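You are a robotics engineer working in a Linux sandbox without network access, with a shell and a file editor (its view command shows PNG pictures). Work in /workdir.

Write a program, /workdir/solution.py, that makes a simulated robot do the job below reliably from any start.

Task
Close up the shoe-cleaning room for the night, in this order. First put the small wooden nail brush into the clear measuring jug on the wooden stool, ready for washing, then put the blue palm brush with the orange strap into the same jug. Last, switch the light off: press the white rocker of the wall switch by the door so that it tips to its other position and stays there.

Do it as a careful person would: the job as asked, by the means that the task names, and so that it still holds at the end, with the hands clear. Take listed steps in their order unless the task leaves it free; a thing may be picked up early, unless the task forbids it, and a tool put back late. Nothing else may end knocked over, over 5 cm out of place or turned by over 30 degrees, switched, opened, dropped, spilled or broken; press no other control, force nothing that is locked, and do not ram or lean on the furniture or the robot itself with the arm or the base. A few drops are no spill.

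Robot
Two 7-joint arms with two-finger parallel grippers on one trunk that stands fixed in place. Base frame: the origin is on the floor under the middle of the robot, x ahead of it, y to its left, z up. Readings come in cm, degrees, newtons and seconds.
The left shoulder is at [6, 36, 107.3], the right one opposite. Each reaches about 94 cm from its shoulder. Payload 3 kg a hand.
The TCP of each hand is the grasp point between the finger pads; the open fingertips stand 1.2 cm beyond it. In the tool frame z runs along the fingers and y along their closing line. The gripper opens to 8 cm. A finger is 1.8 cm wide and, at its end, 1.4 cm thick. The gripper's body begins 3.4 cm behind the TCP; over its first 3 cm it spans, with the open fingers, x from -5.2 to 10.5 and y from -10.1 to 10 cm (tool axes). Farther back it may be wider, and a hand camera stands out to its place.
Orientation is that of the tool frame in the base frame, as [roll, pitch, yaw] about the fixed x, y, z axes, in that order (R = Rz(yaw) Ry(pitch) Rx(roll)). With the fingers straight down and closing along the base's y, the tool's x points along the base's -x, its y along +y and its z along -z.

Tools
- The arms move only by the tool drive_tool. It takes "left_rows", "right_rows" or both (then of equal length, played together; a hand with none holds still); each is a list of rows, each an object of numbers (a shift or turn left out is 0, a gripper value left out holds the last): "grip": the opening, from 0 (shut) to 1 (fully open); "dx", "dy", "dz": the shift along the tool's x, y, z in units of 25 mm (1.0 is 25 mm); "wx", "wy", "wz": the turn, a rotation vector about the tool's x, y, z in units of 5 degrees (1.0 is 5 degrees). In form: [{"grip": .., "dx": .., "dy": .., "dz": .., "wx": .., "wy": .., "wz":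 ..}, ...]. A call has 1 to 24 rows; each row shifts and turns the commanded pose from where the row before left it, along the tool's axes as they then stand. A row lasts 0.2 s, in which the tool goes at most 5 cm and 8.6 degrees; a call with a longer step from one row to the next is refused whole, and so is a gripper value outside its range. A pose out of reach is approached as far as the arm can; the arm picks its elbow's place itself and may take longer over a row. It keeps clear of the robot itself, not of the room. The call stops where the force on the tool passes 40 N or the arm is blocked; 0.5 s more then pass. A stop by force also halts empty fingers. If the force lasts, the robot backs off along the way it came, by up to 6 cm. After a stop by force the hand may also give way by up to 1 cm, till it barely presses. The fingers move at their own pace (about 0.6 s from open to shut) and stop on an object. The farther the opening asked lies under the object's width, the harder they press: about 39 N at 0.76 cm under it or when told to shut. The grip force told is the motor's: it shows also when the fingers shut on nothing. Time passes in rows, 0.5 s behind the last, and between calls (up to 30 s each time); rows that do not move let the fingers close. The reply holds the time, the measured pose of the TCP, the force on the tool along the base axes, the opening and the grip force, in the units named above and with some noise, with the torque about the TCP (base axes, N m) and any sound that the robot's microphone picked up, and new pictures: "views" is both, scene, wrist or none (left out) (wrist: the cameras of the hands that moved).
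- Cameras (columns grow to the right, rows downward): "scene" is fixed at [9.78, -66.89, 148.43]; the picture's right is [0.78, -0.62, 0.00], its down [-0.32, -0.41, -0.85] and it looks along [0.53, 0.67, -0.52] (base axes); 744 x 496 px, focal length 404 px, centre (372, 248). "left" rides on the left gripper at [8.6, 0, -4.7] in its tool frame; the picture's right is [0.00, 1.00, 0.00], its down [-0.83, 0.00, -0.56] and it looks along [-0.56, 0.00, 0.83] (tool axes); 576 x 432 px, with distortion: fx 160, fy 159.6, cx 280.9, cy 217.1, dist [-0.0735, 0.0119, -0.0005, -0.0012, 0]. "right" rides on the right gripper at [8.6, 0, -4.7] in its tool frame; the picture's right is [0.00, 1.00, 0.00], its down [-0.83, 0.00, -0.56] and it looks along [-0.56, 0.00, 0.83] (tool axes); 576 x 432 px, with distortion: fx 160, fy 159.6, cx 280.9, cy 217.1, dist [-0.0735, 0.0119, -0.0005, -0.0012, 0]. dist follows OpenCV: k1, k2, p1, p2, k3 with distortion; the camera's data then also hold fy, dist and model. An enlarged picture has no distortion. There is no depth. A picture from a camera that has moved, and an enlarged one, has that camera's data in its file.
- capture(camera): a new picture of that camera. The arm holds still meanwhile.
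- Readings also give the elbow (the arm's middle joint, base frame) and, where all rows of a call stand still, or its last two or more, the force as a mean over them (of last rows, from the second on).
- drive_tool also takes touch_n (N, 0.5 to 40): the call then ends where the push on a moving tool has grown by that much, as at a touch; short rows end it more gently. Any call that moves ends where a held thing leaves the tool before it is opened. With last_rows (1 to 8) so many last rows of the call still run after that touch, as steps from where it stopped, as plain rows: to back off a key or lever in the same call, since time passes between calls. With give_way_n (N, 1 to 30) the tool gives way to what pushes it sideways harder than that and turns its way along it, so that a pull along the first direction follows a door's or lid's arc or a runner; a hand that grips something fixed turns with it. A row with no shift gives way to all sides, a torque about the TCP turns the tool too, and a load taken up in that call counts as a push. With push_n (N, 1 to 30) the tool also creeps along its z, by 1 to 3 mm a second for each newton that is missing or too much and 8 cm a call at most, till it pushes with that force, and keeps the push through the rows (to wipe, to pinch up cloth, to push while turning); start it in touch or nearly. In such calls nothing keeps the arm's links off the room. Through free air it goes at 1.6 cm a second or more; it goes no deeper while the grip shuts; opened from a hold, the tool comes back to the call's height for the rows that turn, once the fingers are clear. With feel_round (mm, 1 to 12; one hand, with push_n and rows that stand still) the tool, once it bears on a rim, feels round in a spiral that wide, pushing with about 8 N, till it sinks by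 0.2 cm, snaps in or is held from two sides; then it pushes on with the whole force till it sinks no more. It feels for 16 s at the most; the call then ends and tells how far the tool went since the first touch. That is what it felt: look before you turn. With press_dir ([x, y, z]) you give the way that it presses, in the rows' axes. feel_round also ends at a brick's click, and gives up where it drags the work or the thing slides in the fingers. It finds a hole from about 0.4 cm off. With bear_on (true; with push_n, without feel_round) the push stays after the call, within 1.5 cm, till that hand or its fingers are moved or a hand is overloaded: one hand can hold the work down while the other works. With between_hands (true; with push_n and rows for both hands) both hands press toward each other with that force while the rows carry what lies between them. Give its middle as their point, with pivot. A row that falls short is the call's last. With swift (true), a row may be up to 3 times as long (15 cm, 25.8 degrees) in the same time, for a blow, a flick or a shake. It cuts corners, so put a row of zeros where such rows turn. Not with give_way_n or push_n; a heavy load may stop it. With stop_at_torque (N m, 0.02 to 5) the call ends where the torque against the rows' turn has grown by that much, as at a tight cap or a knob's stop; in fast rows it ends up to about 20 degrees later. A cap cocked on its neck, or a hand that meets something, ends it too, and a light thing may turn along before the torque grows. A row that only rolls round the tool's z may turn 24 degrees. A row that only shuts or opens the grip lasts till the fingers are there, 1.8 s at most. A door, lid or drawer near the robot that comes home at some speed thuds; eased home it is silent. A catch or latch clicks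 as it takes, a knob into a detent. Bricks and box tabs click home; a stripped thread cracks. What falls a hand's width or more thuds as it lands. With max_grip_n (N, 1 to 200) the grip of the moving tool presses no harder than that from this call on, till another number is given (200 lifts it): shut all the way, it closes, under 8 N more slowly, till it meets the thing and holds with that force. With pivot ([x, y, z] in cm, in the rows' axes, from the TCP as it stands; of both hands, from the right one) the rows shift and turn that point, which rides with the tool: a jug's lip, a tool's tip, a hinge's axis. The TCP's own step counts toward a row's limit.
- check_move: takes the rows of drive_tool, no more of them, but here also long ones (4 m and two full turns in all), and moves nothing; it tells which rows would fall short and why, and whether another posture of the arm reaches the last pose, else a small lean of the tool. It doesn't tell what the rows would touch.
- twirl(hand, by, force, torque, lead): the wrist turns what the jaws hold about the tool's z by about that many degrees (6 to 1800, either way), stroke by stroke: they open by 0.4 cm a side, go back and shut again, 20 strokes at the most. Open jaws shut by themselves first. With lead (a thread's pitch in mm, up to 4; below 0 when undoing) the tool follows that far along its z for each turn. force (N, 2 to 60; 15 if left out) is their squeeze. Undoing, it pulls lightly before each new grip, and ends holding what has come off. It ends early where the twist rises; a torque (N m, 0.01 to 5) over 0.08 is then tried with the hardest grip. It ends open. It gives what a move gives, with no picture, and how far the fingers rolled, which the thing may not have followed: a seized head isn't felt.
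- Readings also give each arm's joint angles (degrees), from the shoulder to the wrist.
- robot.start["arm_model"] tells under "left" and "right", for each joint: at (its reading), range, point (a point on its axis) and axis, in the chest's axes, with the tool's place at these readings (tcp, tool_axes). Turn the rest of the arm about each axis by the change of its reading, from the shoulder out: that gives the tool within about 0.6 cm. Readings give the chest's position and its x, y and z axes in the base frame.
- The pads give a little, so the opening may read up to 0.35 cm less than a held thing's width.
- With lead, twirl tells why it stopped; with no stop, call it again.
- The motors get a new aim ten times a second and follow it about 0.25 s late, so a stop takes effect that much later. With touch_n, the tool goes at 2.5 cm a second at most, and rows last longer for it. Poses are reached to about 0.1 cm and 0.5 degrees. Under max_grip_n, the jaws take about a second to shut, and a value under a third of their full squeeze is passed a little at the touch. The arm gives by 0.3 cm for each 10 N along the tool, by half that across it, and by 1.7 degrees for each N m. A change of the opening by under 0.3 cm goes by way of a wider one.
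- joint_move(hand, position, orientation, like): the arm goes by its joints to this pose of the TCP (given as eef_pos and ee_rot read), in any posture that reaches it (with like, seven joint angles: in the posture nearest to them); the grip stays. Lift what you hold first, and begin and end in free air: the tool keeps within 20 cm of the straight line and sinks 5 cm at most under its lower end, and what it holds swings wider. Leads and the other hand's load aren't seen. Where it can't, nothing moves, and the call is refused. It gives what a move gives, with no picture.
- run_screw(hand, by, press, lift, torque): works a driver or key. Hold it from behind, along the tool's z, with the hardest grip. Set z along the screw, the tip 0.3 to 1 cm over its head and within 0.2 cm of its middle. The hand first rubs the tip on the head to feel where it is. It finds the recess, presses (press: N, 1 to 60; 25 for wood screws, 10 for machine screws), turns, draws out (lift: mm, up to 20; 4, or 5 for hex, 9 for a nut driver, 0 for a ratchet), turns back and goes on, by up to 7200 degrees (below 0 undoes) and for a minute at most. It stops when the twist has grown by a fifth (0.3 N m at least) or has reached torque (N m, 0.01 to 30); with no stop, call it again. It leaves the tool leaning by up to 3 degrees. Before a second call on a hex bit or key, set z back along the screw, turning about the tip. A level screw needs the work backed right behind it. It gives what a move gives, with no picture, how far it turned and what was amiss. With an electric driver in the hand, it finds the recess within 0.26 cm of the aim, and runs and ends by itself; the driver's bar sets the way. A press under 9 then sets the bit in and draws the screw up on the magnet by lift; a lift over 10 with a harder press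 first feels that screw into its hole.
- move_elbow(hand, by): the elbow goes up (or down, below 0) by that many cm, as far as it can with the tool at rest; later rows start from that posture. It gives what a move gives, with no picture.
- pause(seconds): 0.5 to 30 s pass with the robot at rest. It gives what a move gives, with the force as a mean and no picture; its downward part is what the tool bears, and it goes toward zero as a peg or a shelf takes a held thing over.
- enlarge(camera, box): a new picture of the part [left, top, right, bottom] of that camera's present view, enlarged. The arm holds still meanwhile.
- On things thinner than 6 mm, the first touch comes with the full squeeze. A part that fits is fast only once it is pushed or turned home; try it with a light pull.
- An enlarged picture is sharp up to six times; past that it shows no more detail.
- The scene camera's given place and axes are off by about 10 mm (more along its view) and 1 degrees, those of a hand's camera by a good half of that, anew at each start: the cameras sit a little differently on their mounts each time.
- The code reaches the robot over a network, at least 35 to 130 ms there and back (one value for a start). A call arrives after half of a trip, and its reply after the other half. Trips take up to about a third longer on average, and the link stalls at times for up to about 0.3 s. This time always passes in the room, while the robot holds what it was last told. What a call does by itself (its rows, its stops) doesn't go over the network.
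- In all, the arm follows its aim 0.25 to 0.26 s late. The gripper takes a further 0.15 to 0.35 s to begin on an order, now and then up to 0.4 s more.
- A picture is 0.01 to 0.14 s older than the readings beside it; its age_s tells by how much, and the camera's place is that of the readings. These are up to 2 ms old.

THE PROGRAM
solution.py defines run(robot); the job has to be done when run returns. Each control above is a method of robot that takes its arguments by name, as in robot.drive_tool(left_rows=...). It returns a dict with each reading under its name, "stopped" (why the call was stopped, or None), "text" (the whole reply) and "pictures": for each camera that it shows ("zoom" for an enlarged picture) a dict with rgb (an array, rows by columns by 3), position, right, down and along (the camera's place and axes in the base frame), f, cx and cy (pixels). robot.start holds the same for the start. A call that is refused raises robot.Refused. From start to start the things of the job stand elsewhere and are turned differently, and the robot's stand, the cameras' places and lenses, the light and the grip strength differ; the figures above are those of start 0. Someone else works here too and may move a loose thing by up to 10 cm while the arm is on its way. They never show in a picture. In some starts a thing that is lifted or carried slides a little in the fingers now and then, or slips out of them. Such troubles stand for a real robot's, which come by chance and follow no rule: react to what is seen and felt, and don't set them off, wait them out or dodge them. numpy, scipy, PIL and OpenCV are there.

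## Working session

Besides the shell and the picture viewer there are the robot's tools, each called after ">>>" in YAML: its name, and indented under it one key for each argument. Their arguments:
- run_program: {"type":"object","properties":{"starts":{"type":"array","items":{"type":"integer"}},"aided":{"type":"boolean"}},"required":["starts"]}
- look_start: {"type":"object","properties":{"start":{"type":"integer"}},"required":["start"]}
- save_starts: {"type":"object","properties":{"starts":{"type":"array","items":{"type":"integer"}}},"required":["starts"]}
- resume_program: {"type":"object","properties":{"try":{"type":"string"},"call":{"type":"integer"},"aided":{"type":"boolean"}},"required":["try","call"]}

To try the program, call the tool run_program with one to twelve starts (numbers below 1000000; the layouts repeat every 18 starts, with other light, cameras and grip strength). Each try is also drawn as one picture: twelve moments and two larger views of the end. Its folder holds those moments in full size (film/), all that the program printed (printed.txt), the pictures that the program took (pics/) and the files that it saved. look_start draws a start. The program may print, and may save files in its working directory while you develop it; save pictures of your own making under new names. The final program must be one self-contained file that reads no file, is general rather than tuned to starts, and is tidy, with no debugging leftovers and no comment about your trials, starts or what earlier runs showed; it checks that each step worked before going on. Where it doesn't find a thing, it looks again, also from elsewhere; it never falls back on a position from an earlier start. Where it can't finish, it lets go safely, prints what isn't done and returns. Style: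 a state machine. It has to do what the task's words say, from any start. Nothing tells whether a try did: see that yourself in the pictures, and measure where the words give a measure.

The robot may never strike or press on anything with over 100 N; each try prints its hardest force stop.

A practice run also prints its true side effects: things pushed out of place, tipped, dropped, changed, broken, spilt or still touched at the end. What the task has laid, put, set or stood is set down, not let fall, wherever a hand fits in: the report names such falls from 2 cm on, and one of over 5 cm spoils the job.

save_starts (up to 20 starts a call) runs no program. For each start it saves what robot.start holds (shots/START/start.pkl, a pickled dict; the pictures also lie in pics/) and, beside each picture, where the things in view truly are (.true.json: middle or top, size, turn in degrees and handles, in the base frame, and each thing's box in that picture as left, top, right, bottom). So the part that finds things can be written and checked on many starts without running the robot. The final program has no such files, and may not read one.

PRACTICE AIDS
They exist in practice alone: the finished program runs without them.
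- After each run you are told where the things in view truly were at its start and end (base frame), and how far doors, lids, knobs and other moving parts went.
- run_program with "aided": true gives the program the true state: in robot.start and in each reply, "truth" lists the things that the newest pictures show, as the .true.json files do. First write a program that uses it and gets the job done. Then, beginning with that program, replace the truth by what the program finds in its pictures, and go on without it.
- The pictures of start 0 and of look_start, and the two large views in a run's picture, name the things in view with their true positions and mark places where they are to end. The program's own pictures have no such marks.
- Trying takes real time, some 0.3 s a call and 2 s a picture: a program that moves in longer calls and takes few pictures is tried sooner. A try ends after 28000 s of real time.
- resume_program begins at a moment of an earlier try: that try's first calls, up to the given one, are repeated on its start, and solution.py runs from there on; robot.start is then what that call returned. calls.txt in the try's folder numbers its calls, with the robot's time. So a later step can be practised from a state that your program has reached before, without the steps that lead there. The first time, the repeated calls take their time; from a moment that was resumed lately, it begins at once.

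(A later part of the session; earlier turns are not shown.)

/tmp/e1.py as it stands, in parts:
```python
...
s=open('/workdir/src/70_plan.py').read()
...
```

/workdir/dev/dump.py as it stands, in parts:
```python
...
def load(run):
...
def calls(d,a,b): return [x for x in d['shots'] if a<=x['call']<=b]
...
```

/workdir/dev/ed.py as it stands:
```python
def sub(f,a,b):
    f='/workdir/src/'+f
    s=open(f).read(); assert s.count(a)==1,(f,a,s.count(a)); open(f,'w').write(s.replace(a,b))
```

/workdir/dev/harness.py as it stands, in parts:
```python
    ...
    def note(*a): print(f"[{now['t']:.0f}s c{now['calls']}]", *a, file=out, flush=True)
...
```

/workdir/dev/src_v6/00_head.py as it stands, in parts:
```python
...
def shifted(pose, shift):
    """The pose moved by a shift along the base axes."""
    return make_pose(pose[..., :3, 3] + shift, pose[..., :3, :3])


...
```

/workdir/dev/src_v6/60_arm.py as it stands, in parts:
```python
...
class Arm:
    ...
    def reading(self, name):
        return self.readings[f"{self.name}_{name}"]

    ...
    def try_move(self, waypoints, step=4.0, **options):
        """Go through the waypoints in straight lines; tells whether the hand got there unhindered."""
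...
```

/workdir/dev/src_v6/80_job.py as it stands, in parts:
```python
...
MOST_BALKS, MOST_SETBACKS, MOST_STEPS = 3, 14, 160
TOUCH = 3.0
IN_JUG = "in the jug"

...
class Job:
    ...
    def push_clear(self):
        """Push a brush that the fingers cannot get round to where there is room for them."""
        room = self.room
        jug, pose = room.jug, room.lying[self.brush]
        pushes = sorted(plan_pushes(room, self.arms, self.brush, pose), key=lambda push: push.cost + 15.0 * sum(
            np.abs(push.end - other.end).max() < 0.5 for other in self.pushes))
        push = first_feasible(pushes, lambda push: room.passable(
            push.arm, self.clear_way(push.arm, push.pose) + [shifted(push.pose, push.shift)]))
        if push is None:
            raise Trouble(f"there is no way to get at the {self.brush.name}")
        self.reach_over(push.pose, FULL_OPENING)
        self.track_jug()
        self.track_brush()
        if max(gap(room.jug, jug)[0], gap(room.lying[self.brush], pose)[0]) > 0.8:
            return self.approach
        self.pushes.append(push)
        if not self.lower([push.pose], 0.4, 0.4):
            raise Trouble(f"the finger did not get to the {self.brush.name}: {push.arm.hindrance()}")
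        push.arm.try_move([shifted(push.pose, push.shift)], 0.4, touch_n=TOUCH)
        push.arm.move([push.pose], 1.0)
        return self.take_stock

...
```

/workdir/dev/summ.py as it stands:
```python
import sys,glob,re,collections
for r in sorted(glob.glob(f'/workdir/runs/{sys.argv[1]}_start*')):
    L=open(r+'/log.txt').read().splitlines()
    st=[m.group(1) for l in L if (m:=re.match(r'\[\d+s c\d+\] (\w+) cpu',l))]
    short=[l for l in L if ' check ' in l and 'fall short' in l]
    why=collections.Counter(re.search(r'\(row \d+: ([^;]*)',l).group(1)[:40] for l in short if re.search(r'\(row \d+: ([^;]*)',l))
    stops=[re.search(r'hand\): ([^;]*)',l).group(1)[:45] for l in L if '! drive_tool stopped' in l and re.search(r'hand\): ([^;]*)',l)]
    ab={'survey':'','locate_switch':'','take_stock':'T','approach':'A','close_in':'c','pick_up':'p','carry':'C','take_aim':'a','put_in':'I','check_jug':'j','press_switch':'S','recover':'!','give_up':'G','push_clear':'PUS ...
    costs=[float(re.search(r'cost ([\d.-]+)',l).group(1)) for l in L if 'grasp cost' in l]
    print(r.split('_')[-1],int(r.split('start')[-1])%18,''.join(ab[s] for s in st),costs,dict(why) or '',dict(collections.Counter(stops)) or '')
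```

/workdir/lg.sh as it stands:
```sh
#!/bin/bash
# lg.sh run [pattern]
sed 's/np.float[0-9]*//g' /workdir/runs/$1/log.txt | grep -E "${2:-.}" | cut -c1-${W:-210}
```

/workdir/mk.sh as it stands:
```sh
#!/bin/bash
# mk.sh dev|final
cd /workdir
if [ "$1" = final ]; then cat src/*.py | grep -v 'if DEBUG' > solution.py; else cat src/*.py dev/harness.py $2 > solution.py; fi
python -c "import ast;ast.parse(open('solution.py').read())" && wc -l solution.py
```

View /tmp/last_lit.png

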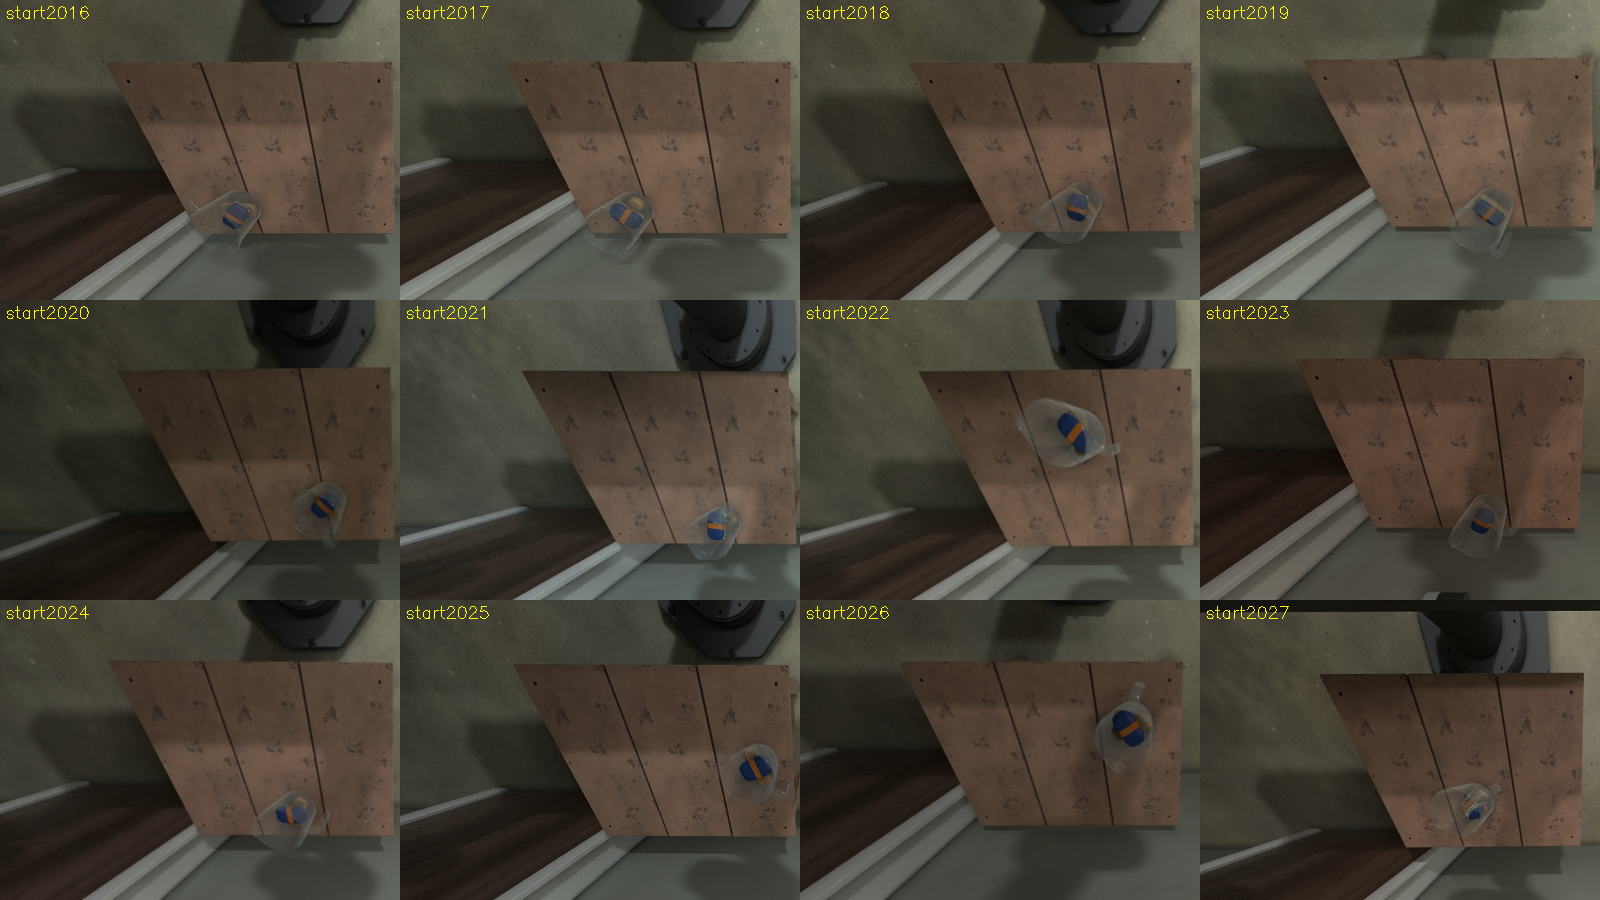

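>>> run_program:
  starts: [2028,2029,2030,2031,2032,2033,2046,2047,2048,2049,2050,2051]
  aided: false

```text
start 2028: the program ran to its end; ended at 587 s after 401 calls; force stops 0; side effects: none; picture: runs/038_start2028/film.png
truly, at the start (base frame, cm): nail brush middle [28.1, -11.1, 51.7], turned -90.0 degrees; measuring jug middle [45.2, 9.2, 57.2], turned -1.0 degrees; blue palm brush middle [26.9, 19.5, 51.4], turned -41.0 degrees; light switch rocker middle [73.6, -20.0, 119.3], turned to 7.0 degrees (shut -7.0, open 7.0)
truly, at the end (base frame, cm): nail brush middle [43.9, 9.1, 52.1], turned -22.0 degrees; measuring jug middle [45.3, 9.0, 57.2], turned -1.0 degrees; blue palm brush middle [44.6, 9.0, 55.2], turned -20.0 degrees; light switch rocker middle [73.6, -20.0, 119.3], turned to -6.9 degrees (shut -7.0, open 7.0)
truly, parts that move: light switch rocker turns from -7 (shut) to 7 (open) degrees: 7 at the start, -6.9 to 7 on the way, -6.9 at the end
Done: both brushes are in the jug and the light is off.

start 2029: the program ran to its end; ended at 148 s after 153 calls; force stops 0; side effects: none; picture: runs/038_start2029/film.png
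truly, at the start (base frame, cm): nail brush middle [38.3, -28.3, 51.7], turned 174.0 degrees; measuring jug middle [42.6, 2.0, 57.2], turned 78.0 degrees; blue palm brush middle [61.9, 9.8, 51.4], turned -12.0 degrees; light switch rocker middle [73.6, -20.0, 119.3], turned to 7.0 degrees (shut -7.0, open 7.0)
truly, at the end (base frame, cm): nail brush middle [42.6, 0.9, 52.1], turned -150.0 degrees; measuring jug middle [42.9, 2.2, 57.2], turned 78.0 degrees; blue palm brush middle [42.6, 0.7, 55.2], turned -30.0 degrees; light switch rocker middle [73.6, -20.0, 119.3], turned to -6.9 degrees (shut -7.0, open 7.0)
truly, parts that move: light switch rocker turns from -7 (shut) to 7 (open) degrees: 7 at the start, -6.9 to 7 on the way, -6.9 at the end
Done: both brushes are in the jug and the light is off.

start 2030: the program ran to its end; ended at 270 s after 284 calls; force stops 0; side effects: none; picture: runs/038_start2030/film.png
truly, at the start (base frame, cm): nail brush middle [52.5, -21.7, 51.7], turned -89.0 degrees; measuring jug middle [56.9, 10.4, 57.2], turned -83.0 degrees; blue palm brush middle [45.0, 11.7, 51.4], turned -100.0 degrees; light switch rocker middle [73.6, -15.0, 119.3], turned to 7.0 degrees (shut -7.0, open 7.0)
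truly, at the end (base frame, cm): nail brush middle [57.2, 11.4, 52.1], turned -74.0 degrees; measuring jug middle [57.1, 9.8, 57.2], turned -83.0 degrees; blue palm brush middle [56.3, 10.8, 55.2], turned -105.0 degrees; light switch rocker middle [73.6, -15.0, 119.3], turned to -6.9 degrees (shut -7.0, open 7.0)
truly, parts that move: light switch rocker turns from -7 (shut) to 7 (open) degrees: 7 at the start, -6.9 to 7 on the way, -6.9 at the end
carry: the right hand did not get there: stopped in row 14 (right hand): the held thing left the tool; the commanded pose is now the measured one
pick_up: the nail brush is not in the fingers
carry: the right hand did not get there: stopped in row 14 (right hand): the held thing left the tool; the commanded pose is now the measured one
Done: both brushes are in the jug and the light is off.

start 2031: the program ran to its end; ended at 167 s after 171 calls; force stops 0; side effects: none; picture: runs/038_start2031/film.png
truly, at the start (base frame, cm): nail brush middle [47.2, -16.7, 51.7], turned -60.0 degrees; measuring jug middle [50.3, 18.8, 57.2], turned 147.0 degrees; blue palm brush middle [31.2, 15.8, 51.4], turned 71.0 degrees; light switch rocker middle [83.6, -15.0, 119.3], turned to 7.0 degrees (shut -7.0, open 7.0)
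truly, at the end (base frame, cm): nail brush middle [51.4, 17.9, 52.1], turned -35.0 degrees; measuring jug middle [50.3, 18.8, 57.2], turned 148.0 degrees; blue palm brush middle [51.5, 18.5, 55.3], turned 65.0 degrees; light switch rocker middle [83.6, -15.0, 119.3], turned to -6.9 degrees (shut -7.0, open 7.0)
truly, parts that move: light switch rocker turns from -7 (shut) to 7 (open) degrees: 7 at the start, -6.9 to 7 on the way, -6.9 at the end
Done: both brushes are in the jug and the light is off.

start 2032: the program ran to its end; ended at 177 s after 174 calls; force stops 0; side effects: none; picture: runs/038_start2032/film.png
truly, at the start (base frame, cm): nail brush middle [53.0, -17.5, 51.7], turned -89.0 degrees; measuring jug middle [69.7, 3.7, 57.2], turned -96.0 degrees; blue palm brush middle [43.1, 10.1, 51.4], turned 129.0 degrees; light switch rocker middle [83.6, -15.0, 119.3], turned to 7.0 degrees (shut -7.0, open 7.0)
truly, at the end (base frame, cm): nail brush middle [69.9, 5.2, 52.1], turned -70.0 degrees; measuring jug middle [69.7, 3.7, 57.2], turned -96.0 degrees; blue palm brush middle [70.0, 5.1, 55.2], turned 138.0 degrees; light switch rocker middle [83.6, -15.0, 119.3], turned to -6.9 degrees (shut -7.0, open 7.0)
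truly, parts that move: light switch rocker turns from -7 (shut) to 7 (open) degrees: 7 at the start, -6.9 to 7 on the way, -6.9 at the end
Done: both brushes are in the jug and the light is off.

start 2033: the program ran to its end; ended at 166 s after 171 calls; force stops 0; side effects: none; picture: runs/038_start2033/film.png
truly, at the start (base frame, cm): nail brush middle [39.4, -22.3, 51.7], turned 86.0 degrees; measuring jug middle [52.1, -0.2, 57.2], turned 8.0 degrees; blue palm brush middle [44.2, 11.1, 51.4], turned -13.0 degrees; light switch rocker middle [78.6, -20.0, 119.3], turned to 7.0 degrees (shut -7.0, open 7.0)
truly, at the end (base frame, cm): nail brush middle [50.6, -0.4, 52.1], turned 103.0 degrees; measuring jug middle [52.1, -0.1, 57.2], turned 8.0 degrees; blue palm brush middle [49.9, 0.0, 55.2], turned -24.0 degrees; light switch rocker middle [78.6, -20.0, 119.3], turned to -6.9 degrees (shut -7.0, open 7.0)
truly, parts that move: light switch rocker turns from -7 (shut) to 7 (open) degrees: 7 at the start, -6.9 to 7 on the way, -6.9 at the end
Done: both brushes are in the jug and the light is off.

start 2046: the program ran to its end; ended at 169 s after 160 calls; force stops 0; side effects: none; picture: runs/038_start2046/film.png
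truly, at the start (base frame, cm): nail brush middle [28.1, -11.1, 51.7], turned -90.0 degrees; measuring jug middle [45.2, 9.2, 57.2], turned -1.0 degrees; blue palm brush middle [26.9, 19.5, 51.4], turned -41.0 degrees; light switch rocker middle [73.6, -20.0, 119.3], turned to 7.0 degrees (shut -7.0, open 7.0)
truly, at the end (base frame, cm): nail brush middle [43.9, 8.6, 52.3], turned -39.0 degrees; measuring jug middle [45.8, 9.0, 57.2], turned -2.0 degrees; blue palm brush middle [44.0, 7.7, 55.5], turned -19.0 degrees; light switch rocker middle [73.6, -20.0, 119.3], turned to -6.9 degrees (shut -7.0, open 7.0)
truly, parts that move: light switch rocker turns from -7 (shut) to 7 (open) degrees: 7 at the start, -6.9 to 7 on the way, -6.9 at the end
Done: both brushes are in the jug and the light is off.

start 2047: the program ran to its end; ended at 177 s after 174 calls; force stops 0; side effects: none; picture: runs/038_start2047/film.png
truly, at the start (base frame, cm): nail brush middle [38.3, -28.3, 51.7], turned 174.0 degrees; measuring jug middle [42.6, 2.0, 57.2], turned 78.0 degrees; blue palm brush middle [61.9, 9.8, 51.4], turned -12.0 degrees; light switch rocker middle [73.6, -20.0, 119.3], turned to 7.0 degrees (shut -7.0, open 7.0)
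truly, at the end (base frame, cm): nail brush middle [42.3, 0.4, 52.1], turned -161.0 degrees; measuring jug middle [42.6, 2.0, 57.2], turned 78.0 degrees; blue palm brush middle [43.1, 0.5, 55.2], turned -18.0 degrees; light switch rocker middle [73.6, -20.0, 119.3], turned to -6.9 degrees (shut -7.0, open 7.0)
truly, parts that move: light switch rocker turns from -7 (shut) to 7 (open) degrees: 7 at the start, -6.9 to 7 on the way, -6.9 at the end
Done: both brushes are in the jug and the light is off.

start 2048: the program ran to its end; ended at 162 s after 162 calls; force stops 0; side effects: none; picture: runs/038_start2048/film.png
truly, at the start (base frame, cm): nail brush middle [52.5, -21.7, 51.7], turned -89.0 degrees; measuring jug middle [56.9, 10.4, 57.2], turned -83.0 degrees; blue palm brush middle [45.0, 11.7, 51.4], turned -100.0 degrees; light switch rocker middle [73.6, -15.0, 119.3], turned to 7.0 degrees (shut -7.0, open 7.0)
truly, at the end (base frame, cm): nail brush middle [56.8, 11.9, 52.1], turned -61.0 degrees; measuring jug middle [56.9, 10.4, 57.2], turned -83.0 degrees; blue palm brush middle [56.6, 11.0, 55.2], turned -100.0 degrees; light switch rocker middle [73.6, -15.0, 119.3], turned to -6.9 degrees (shut -7.0, open 7.0)
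truly, parts that move: light switch rocker turns from -7 (shut) to 7 (open) degrees: 7 at the start, -6.9 to 7 on the way, -6.9 at the end
Done: both brushes are in the jug and the light is off.

start 2049: the program ran to its end; ended at 167 s after 173 calls; force stops 0; side effects: none; picture: runs/038_start2049/film.png
truly, at the start (base frame, cm): nail brush middle [47.2, -16.7, 51.7], turned -60.0 degrees; measuring jug middle [50.3, 18.8, 57.2], turned 147.0 degrees; blue palm brush middle [31.2, 15.8, 51.4], turned 71.0 degrees; light switch rocker middle [83.6, -15.0, 119.3], turned to 7.0 degrees (shut -7.0, open 7.0)
truly, at the end (base frame, cm): nail brush middle [51.3, 17.7, 52.1], turned -42.0 degrees; measuring jug middle [50.3, 18.8, 57.2], turned 147.0 degrees; blue palm brush middle [51.5, 18.2, 55.2], turned 61.0 degrees; light switch rocker middle [83.6, -15.0, 119.3], turned to -6.9 degrees (shut -7.0, open 7.0)
truly, parts that move: light switch rocker turns from -7 (shut) to 7 (open) degrees: 7 at the start, -6.9 to 7 on the way, -6.9 at the end
Done: both brushes are in the jug and the light is off.

start 2050: the program ran to its end; ended at 179 s after 180 calls; force stops 0; side effects: none; picture: runs/038_start2050/film.png
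truly, at the start (base frame, cm): nail brush middle [53.0, -17.5, 51.7], turned -89.0 degrees; measuring jug middle [69.7, 3.7, 57.2], turned -96.0 degrees; blue palm brush middle [43.1, 10.1, 51.4], turned 129.0 degrees; light switch rocker middle [83.6, -15.0, 119.3], turned to 7.0 degrees (shut -7.0, open 7.0)
truly, at the end (base frame, cm): nail brush middle [69.9, 5.2, 52.1], turned -130.0 degrees; measuring jug middle [69.8, 3.7, 57.2], turned -96.0 degrees; blue palm brush middle [70.3, 4.8, 55.2], turned 138.0 degrees; light switch rocker middle [83.6, -15.0, 119.3], turned to -6.9 degrees (shut -7.0, open 7.0)
truly, parts that move: light switch rocker turns from -7 (shut) to 7 (open) degrees: 7 at the start, -6.9 to 7 on the way, -6.9 at the end
Done: both brushes are in the jug and the light is off.

start 2051: the program ran to its end; ended at 154 s after 153 calls; force stops 0; side effects: none; picture: runs/038_start2051/film.png
truly, at the start (base frame, cm): nail brush middle [39.4, -22.3, 51.7], turned 86.0 degrees; measuring jug middle [52.1, -0.2, 57.2], turned 8.0 degrees; blue palm brush middle [44.2, 11.1, 51.4], turned -13.0 degrees; light switch rocker middle [78.6, -20.0, 119.3], turned to 7.0 degrees (shut -7.0, open 7.0)
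truly, at the end (base frame, cm): nail brush middle [50.7, -0.4, 52.1], turned 98.0 degrees; measuring jug middle [52.2, -0.2, 57.2], turned 8.0 degrees; blue palm brush middle [50.0, 0.2, 55.2], turned -21.0 degrees; light switch rocker middle [78.6, -20.0, 119.3], turned to -6.9 degrees (shut -7.0, open 7.0)
truly, parts that move: light switch rocker turns from -7 (shut) to 7 (open) degrees: 7 at the start, -6.9 to 7 on the way, -6.9 at the end
Done: both brushes are in the jug and the light is off.
```

```bash
cd /workdir && cat > dev/calls.sh <<'E'
awk '{k=$4; if(k==p){n++} else {if(p!="") printf "%s@%d %s%d\n", f,t,p,n; p=k;n=1;f=$1;t=$2}} END{printf "%s@%d %s%d\n",f,t,p,n}' runs/$1/calls.txt | sed 's/drive_tool/D/;s/enlarge/E/;s/check_move/C/;s/joint_move/J/' | tr '\n' ';' | fold -w 200; echo
E
bash dev/calls.sh 038_start2028
```

```text
1@0 E5;6@3 D2;8@5 E1;9@9 D1;10@9 E1;11@12 D3;14@17 E1;15@21 D1;16@21 E1;17@23 D2;19@28 E1;20@30 D1;21@30 E1;22@32 D1;23@32 E1;24@34 D1;25@34 E1;26@39 D1;27@39 E9;36@41 C2;38@46 D3;41@48 E6;47@56 D1;48
@56 E9;57@71 D2;59@73 C1;60@78 D2;62@79 E6;68@85 D6;74@99 E9;83@109 C1;84@114 D2;86@115 E6;92@122 D6;98@136 E9;107@147 C1;108@152 D2;110@153 E6;116@159 D6;122@173 E9;131@185 C1;132@190 D2;134@191 E6;1
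40@198 D6;146@213 E9;155@229 C1;156@234 D3;159@237 E6;165@244 D6;171@259 E9;180@276 C1;181@281 D3;184@287 E6;190@293 D6;196@314 E9;205@329 C1;206@335 D3;209@340 E6;215@347 D6;221@365 E9;230@381 C1;231
@387 D3;234@389 E6;240@395 D6;246@413 E9;255@428 C1;256@433 D3;259@435 E6;265@442 D6;271@458 E9;280@460 C2;282@466 D3;285@468 E6;291@476 D1;292@476 E6;298@480 D3;301@483 C1;302@489 D2;304@490 E6;310@4
92 D3;313@499 E3;316@502 D4;320@506 E3;323@510 D1;324@510 E9;333@512 C2;335@518 D3;338@523 E6;344@531 D1;345@531 E6;351@535 D3;354@538 C1;355@543 D1;356@543 E6;362@545 D2;364@548 E3;367@550 D4;371@554
 E3;374@560 D2;376@563 E9;385@566 D16;401@587 capture1;
```

View /workdir/runs/038_start2028/film.png

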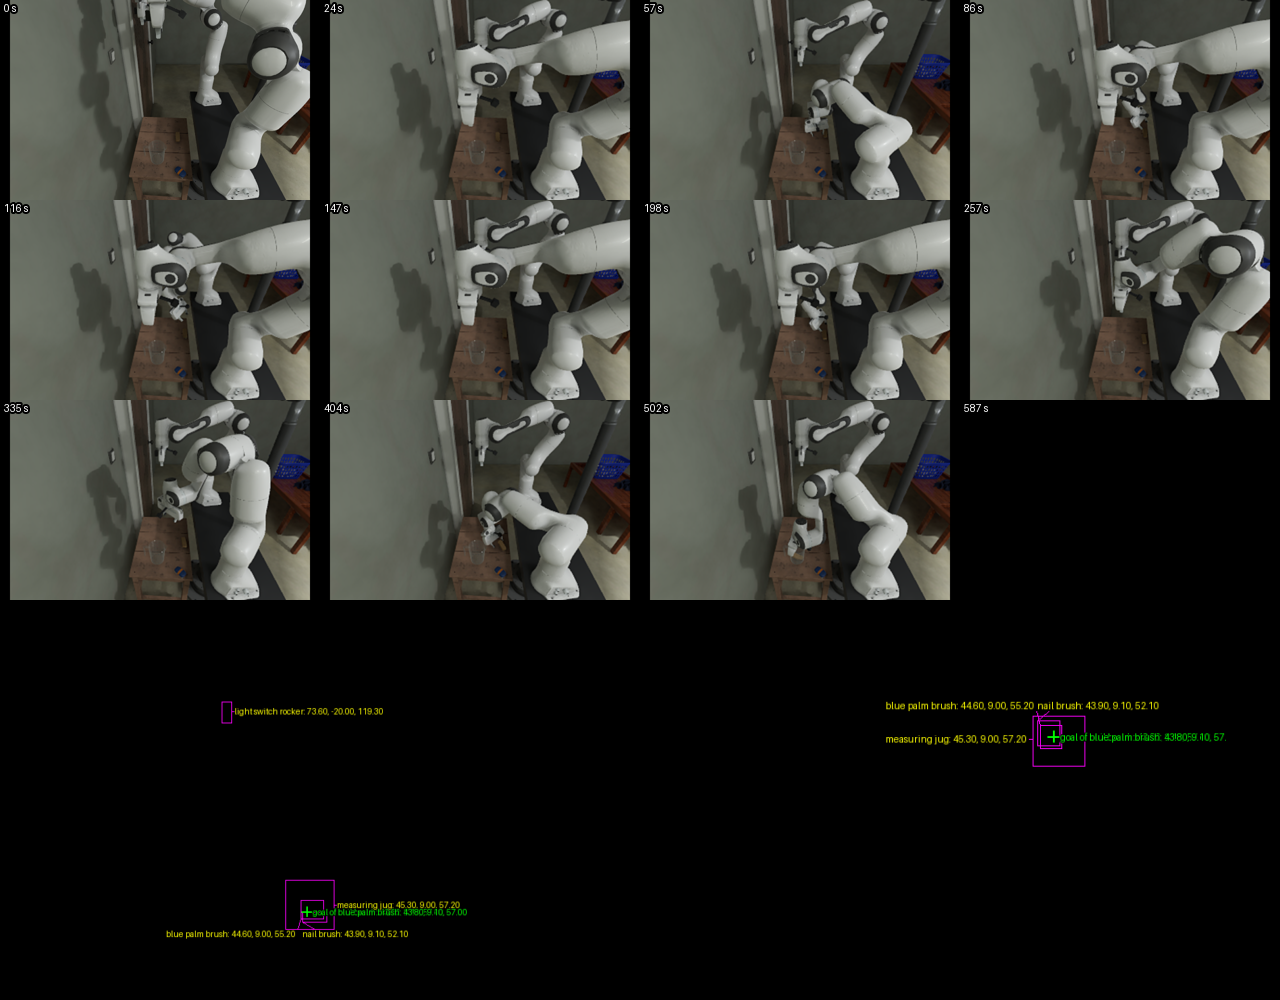

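```bash
cd /workdir && cat > /tmp/m.py <<'E'
import glob,json,os,cv2,numpy as np
r='/workdir/runs/038_start2028/pics'
z=sorted(glob.glob(r+'/*_zoom.json'),key=lambda p:int(os.path.basename(p).split('_')[0]))
tiles=[];last=-99
for p in z:
    j=json.load(open(p)); n=int(os.path.basename(p).split('_')[0])
    pos=np.array(j['position'])
    if pos[2]>110 and pos[2]<125 and pos[1]<-20 and pos[0]<40 and n-last>12 and j['f']<700:
        im=cv2.imread(p[:-5]+'.png')
        x,y=np.meshgrid(np.arange(14,44,0.1),np.arange(-34,6,0.1),indexing='ij')
        P=np.stack([x,y,np.full_like(x,52.5)],-1)-pos
        u=(P@np.array(j['right']))/(P@np.array(j['along']))*j['f']+j['cx']; v=(P@np.array(j['down']))/(P@np.array(j['along']))*j['f']+j['cy']
        t=cv2.remap(im,u.astype('f4'),v.astype('f4'),1)[::-1,::-1].copy()
        if (t.sum(-1)==0).mean()>0.3: continue
        t=np.clip(t*1.5,0,255).astype('u1'); cv2.putText(t,str(n),(5,18),0,0.6,(0,255,255),1); tiles.append(t); last=n
print(len(tiles))
tiles=tiles[:12]
while len(tiles)%4: tiles.append(np.zeros_like(tiles[0]))
cv2.imwrite('/tmp/m.png',np.vstack([np.hstack(tiles[i:i+4]) for i in range(0,len(tiles),4)]))
E
python /tmp/m.py
```

```text
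13
```

View /tmp/m.png

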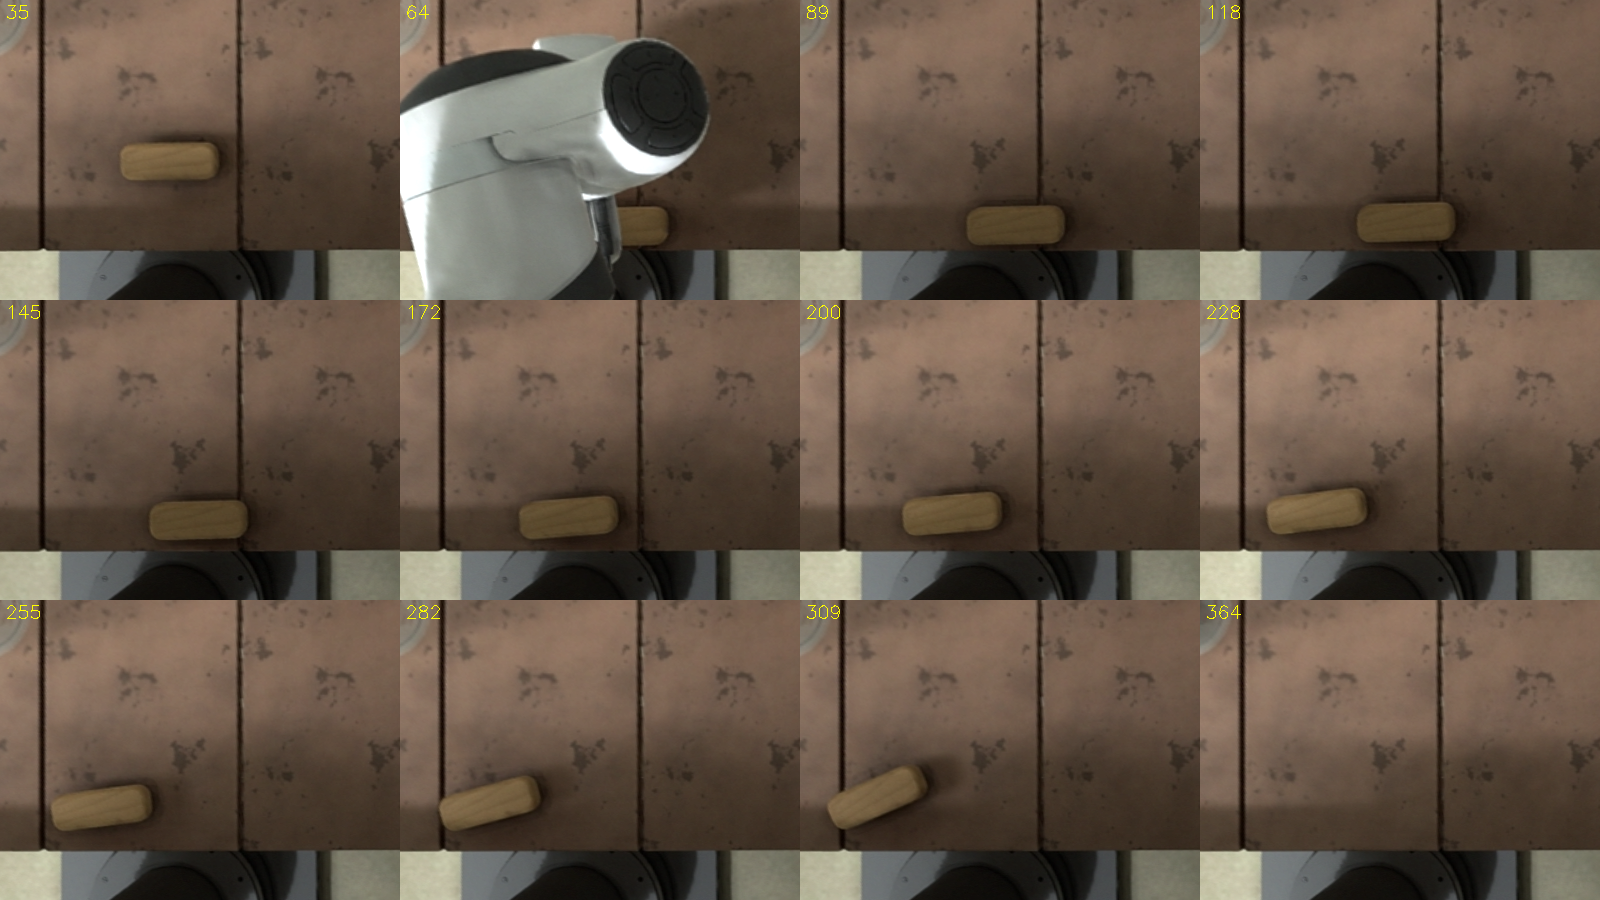

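```bash
cd /workdir && ./mk.sh dev
```

```text
1665 solution.py
```

>>> resume_program:
  try: "038_start2028"
  call: 58
  aided: true

```text
start 2028: the program ran to its end; ended at 545 s after 342 calls; force stops 0; side effects: none; picture: runs/039_start2028/film.png
truly, at the start (base frame, cm): nail brush middle [28.1, -11.1, 51.7], turned -90.0 degrees; measuring jug middle [45.2, 9.2, 57.2], turned -1.0 degrees; blue palm brush middle [26.9, 19.5, 51.4], turned -41.0 degrees; light switch rocker middle [73.6, -20.0, 119.3], turned to 7.0 degrees (shut -7.0, open 7.0)
truly, at the end (base frame, cm): nail brush middle [44.7, 11.2, 55.0], turned -8.0 degrees; measuring jug middle [45.4, 9.1, 57.2], turned -2.0 degrees; blue palm brush middle [43.4, 7.3, 52.8], turned -16.0 degrees; light switch rocker middle [73.6, -20.0, 119.3], turned to -6.9 degrees (shut -7.0, open 7.0)
truly, parts that move: light switch rocker turns from -7 (shut) to 7 (open) degrees: 7 at the start, -6.9 to 7 on the way, -6.9 at the end
Done: both brushes are in the jug and the light is off.
```

```bash
cd /workdir; python dev/summ.py 039; W=330 ./lg.sh 039_start2028 'push_clear cpu|! push|! drive_tool|take_stock cpu|nail brush \[' | sed 's/the commanded pose now.*tool got//; s/the force on the tool changed by as much as was asked/TOUCH/; s/ aimerr.*//' | awk '/take_stock/{g=1;next} /nail brush \[/{if(g)print; g=0; next} {print}' | cut -c1-190 | head -44
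```

```text
start2028 12 TAPUSHTAPUSHTAPUSHTAPUSHTAPUSHTAPUSHTAPUSHTAcpCaIjTAcpCaCaIjTS [19.7, 7.6]  {'the force on the tool changed by as much as w': 6}
[111s c36]      nail brush [ 21.54 -16.15  52.74] 91 up 1.0 err [ 0.04 -0.05] 0.2 true z 51.7 0
[140s c48]    ! drive_tool stopped in row 11 (right hand): TOUCH;  None {'right': ([22.78, -15.38, 52.55], 7.97)}
[141s c49] push_clear cpu 6.9 right [22.89, -18.83, 52.53] [179.8, -45.1, 150.1] w 7.97 q [-26  80  21 133 -33  15  53]
[141s c49]      ! push cost 64.6 shift [-0.13  6.    0.  ] expect [ 22.5  -14.76  52.74] 106
[148s c60]      nail brush [ 21.68 -14.21  52.77] 96 up 1.0 err [-0.02 -0.01] 0.6 true z 51.7 0
[177s c72]    ! drive_tool stopped in row 9 (right hand): TOUCH;  None {'right': ([23.21, -14.63, 52.45], 7.97)}
[178s c73] push_clear cpu 8.4 right [23.61, -17.29, 52.53] [179.6, -44.8, 150.4] w 7.97 q [-24  80  22 132 -34  16  55]
[178s c73]      ! push cost 41.0 shift [-0.58  5.97  0.  ] expect [ 22.54 -12.76  52.77] 111
[185s c84]      nail brush [ 22.07 -13.09  52.76] 97 up 1.0 err [-0.03  0.01] 0.7 true z 51.7 0
[218s c97] push_clear cpu 9.1 right [24.03, -16.04, 52.63] [180.0, -45.1, 149.9] w 7.97 q [-24  81  24 131 -34  17  56]
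[218s c97]      ! push cost 27.4 shift [-0.7   5.96  0.  ] expect [ 22.9  -11.61  52.76] 112
[224s c108]      nail brush [22.57 -9.6  52.73] 97 up 1.0 err [-0.03  0.  ] 0.4 true z 51.7 0
[259s c121]    ! drive_tool stopped in row 6 (left hand): TOUCH;  None {'left': ([24.56, -10.7, 52.53], 8.01)}
[260s c122] push_clear cpu 12.8 left [24.66, -12.59, 52.5] [-179.8, -45.3, 149.7] w 8.01 q [ 40  88  28  69 -13  69  32]
[260s c122]      ! push cost 19.1 shift [-0.77  5.95  0.  ] expect [23.38 -8.11 52.73] 113
[268s c133]      nail brush [22.68 -8.99 52.73] 98 up 1.0 err [-0.02  0.01] 0.5 true z 51.7 0
[304s c146]    ! drive_tool stopped in row 14 (left hand): TOUCH;  None {'left': ([24.38, -7.33, 52.46], 8.01)}
[305s c147] push_clear cpu 12.5 left [24.85, -11.88, 52.48] [-179.9, -45.1, 149.8] w 8.01 q [ 38  88  29  71 -15  68  32]
[305s c147]      ! push cost 18.4 shift [-0.79  5.95  0.  ] expect [23.49 -7.51 52.73] 113
[313s c158]      nail brush [23.38 -6.   52.68] 98 up 1.0 err [-0.02 -0.1 ] 0.7 true z 51.7 0
[353s c171]    ! drive_tool stopped in row 16 (left hand): TOUCH;  None {'left': ([24.56, -3.15, 52.58], 8.01)}
[355s c172] push_clear cpu 13.5 left [25.3, -8.97, 52.46] [-179.9, 30.2, -29.5] w 8.01 q [  30   80   29   94  -31   45 -136]
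[355s c172]      ! push cost 13.6 shift [-0.8   5.95  0.  ] expect [24.18 -4.51 52.68] 113
[366s c183]      nail brush [23.83 -2.82 52.75] 99 up 1.0 err [-0.07 -0.02] 0.3 true z 51.7 0
[402s c196]    ! drive_tool stopped in row 8 (left hand): TOUCH;  None {'left': ([26.71, -4.55, 52.55], 8.01)}
[403s c197] push_clear cpu 14.2 left [24.74, -6.38, 52.56] [-179.8, -45.0, 134.9] w 8.01 q [ 38  82  25  82 -21  67  25]
[403s c197]      ! push cost 9.6 shift [4.64 3.8  0.  ] expect [24.81 -0.47 52.75] 133
[411s c208]      nail brush [24.2  -2.32 52.74] 104 up 1.0 err [ 0.   -0.02] 0.7 true z 51.7 0
[539s c335]    ! drive_tool None click {'right': ([71.9, -20.18, 120.86], 0.01)}
```

```bash
cd /workdir/dev && python - <<'E'
from ed import sub
sub('80_job.py', 'TOUCH = 3.0\n', 'TOUCH, PUSH_FORCE = 3.0, 8.0  # newtons\n')
sub('80_job.py', 'push.arm.try_move([shifted(push.pose, push.shift)], 0.4, touch_n=TOUCH)', 'push.arm.try_move([shifted(push.pose, push.shift)], 0.4, touch_n=PUSH_FORCE)')
E
cat > /tmp/h2.py <<'E'

def HOOK(job, now, note, robot):
    for arm in job.arms:
        def wrap(arm, f):
            def g(waypoints, step=4.0, **k):
                ok = f(waypoints, step, **k)
                if now['state'] == 'push_clear' and 'touch_n' in k:
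                    note('   ! force', k['touch_n'], ok, arm.reading('wrist_force'), arm.reading('wrist_torque'), arm.readings['text'][:0])
                return ok
            return g
        arm.try_move = wrap(arm, arm.try_move)
E
cd /workdir && ./mk.sh dev /tmp/h2.py
```

```text
1676 solution.py
```

>>> resume_program:
  try: "038_start2028"
  call: 58
  aided: true

```text
start 2028: the program ran to its end; ended at 498 s after 322 calls; force stops 0; side effects: none; picture: runs/040_start2028/film.png
truly, at the start (base frame, cm): nail brush middle [28.1, -11.1, 51.7], turned -90.0 degrees; measuring jug middle [45.2, 9.2, 57.2], turned -1.0 degrees; blue palm brush middle [26.9, 19.5, 51.4], turned -41.0 degrees; light switch rocker middle [73.6, -20.0, 119.3], turned to 7.0 degrees (shut -7.0, open 7.0)
truly, at the end (base frame, cm): nail brush middle [44.7, 10.7, 54.9], turned 2.0 degrees; measuring jug middle [45.2, 9.2, 57.2], turned -2.0 degrees; blue palm brush middle [42.7, 7.0, 54.2], turned -15.0 degrees; light switch rocker middle [73.6, -20.0, 119.3], turned to -6.9 degrees (shut -7.0, open 7.0)
truly, parts that move: light switch rocker turns from -7 (shut) to 7 (open) degrees: 7 at the start, -6.9 to 7 on the way, -6.9 at the end
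carry: the left hand did not get there: stopped in row 7 (left hand): the held thing left the tool; the commanded pose is now the measured one
Done: both brushes are in the jug and the light is off.
```

```bash
cd /workdir && python dev/summ.py 040; W=330 ./lg.sh 040_start2028 'push_clear cpu|! push|! force 8|! drive_tool|take_stock cpu|nail brush \[' | sed 's/the commanded pose now.*tool got//; s/the force on the tool changed by as much as was asked/TOUCH/; s/ aimerr.*//' | awk '/take_stock/{g=1;next} /nail brush \[/{if(g)print; g=0; next} {print}' | cut -c1-170 | head -40
```

```text
start2028 12 TAPUSHTAPUSHTAPUSHTAPUSHTAPUSHTAcpCaIjTAcpC!TAcpCaIjTS [11.4, 8.0, 5.9]  {'the held thing left the tool': 1}
[112s c36]      nail brush [ 21.54 -16.11  52.67] 92 up 1.0 err [ 0.04 -0.01] 0.8 true z 51.7 0
[141s c48]    ! force 8.0 True [-0.4, -0.4, 1.4] [-0.02, 0.01, -0.04] 
[143s c49] push_clear cpu 7.2 right [22.94, -18.94, 52.48] [179.8, -44.6, 149.9] w 7.97 q [-25  79  20 134 -34  15  53]
[143s c49]      ! push cost 61.3 shift [-0.19  6.    0.  ] expect [ 22.49 -14.72  52.67] 107
[150s c60]      nail brush [ 21.47 -12.52  52.63] 96 up 1.0 err [-0.03 -0.02] 0.4 true z 51.7 0
[182s c73]    ! force 8.0 True [-0.9, -0.5, -0.3] [-0.02, -0.01, 0.01] 
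[184s c74] push_clear cpu 7.8 left [23.36, -15.34, 52.43] [-179.9, -44.6, 150.0] w 7.99 q [ 43  91  29  63 -12  70  33]
[184s c74]      ! push cost 43.3 shift [-0.67  5.96  0.  ] expect [ 22.31 -11.05  52.63] 112
[192s c85]      nail brush [21.85 -9.1  52.68] 99 up 1.0 err [0.05 0.  ] 0.6 true z 51.7 0
[224s c98]    ! force 8.0 True [0.4, 0.1, -0.2] [-0.02, 0.02, 0.0] 
[226s c99] push_clear cpu 8.6 left [24.11, -11.92, 52.33] [179.4, -44.8, 150.0] w 7.99 q [ 39  88  28  72 -14  67  33]
[226s c99]      ! push cost 24.9 shift [-0.9   5.93  0.  ] expect [22.63 -7.6  52.68] 114
[234s c110]      nail brush [22.52 -5.55 52.65] 100 up 1.0 err [ 0.02 -0.05] 0.9 true z 51.7 0
[268s c123]    ! force 8.0 True [0.6, -0.1, -0.9] [-0.03, 0.05, -0.01] 
[270s c124] push_clear cpu 10.4 left [24.69, -8.53, 52.51] [179.9, -45.2, 149.8] w 7.99 q [ 34  85  28  81 -17  63  33]
[270s c124]      ! push cost 17.3 shift [-1.03  5.91  0.  ] expect [23.27 -4.03 52.65] 115
[278s c135]      nail brush [23.13 -2.1  52.63] 101 up 1.0 err [ 0.03 -0.1 ] 0.7 true z 51.7 0
[315s c148]    ! force 8.0 True [0.9, 0.6, 0.6] [0.01, 0.0, 0.0] 
[317s c149] push_clear cpu 13.8 left [24.33, -5.82, 52.71] [179.4, -45.0, 135.6] w 7.99 q [ 37  82  26  84 -23  66  26]
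[317s c149]      ! push cost 13.0 shift [4.55 3.91 0.  ] expect [24.05  0.27 52.63] 134
[325s c160]      nail brush [23.61 -0.71 52.66] 111 up 1.0 err [ 0.01 -0.01] -0.0 true z 51.7 0
[407s c235]    ! drive_tool stopped in row 7 (left hand): the held thing left the tool; the commanded pose is now the measured one None {'left': ([26.15, 19.87, 69.73], 0
[492s c315]    ! drive_tool None click {'right': ([71.9, -20.17, 120.84], 0.01)}
```

```bash
cd /workdir && cp -r src dev/src_v7 && ./mk.sh final && cp solution.py dev/solution_final_v7.py && grep -cE "DEBUG|LOG|LAST|VERBOSE|truth|open\(|pickle" solution.py; awk 'length>120' solution.py | wc -l; diff dev/solution_final_v6.py solution.py; md5sum solution.py
```

```text
1570 solution.py
0
0
1170c1170
< TOUCH = 3.0
---
> TOUCH, PUSH_FORCE = 3.0, 8.0  # newtons
1437c1437
<         push.arm.try_move([shifted(push.pose, push.shift)], 0.4, touch_n=TOUCH)
---
>         push.arm.try_move([shifted(push.pose, push.shift)], 0.4, touch_n=PUSH_FORCE)
93d9affe87fea833e8aad33df79ac409  solution.py
```

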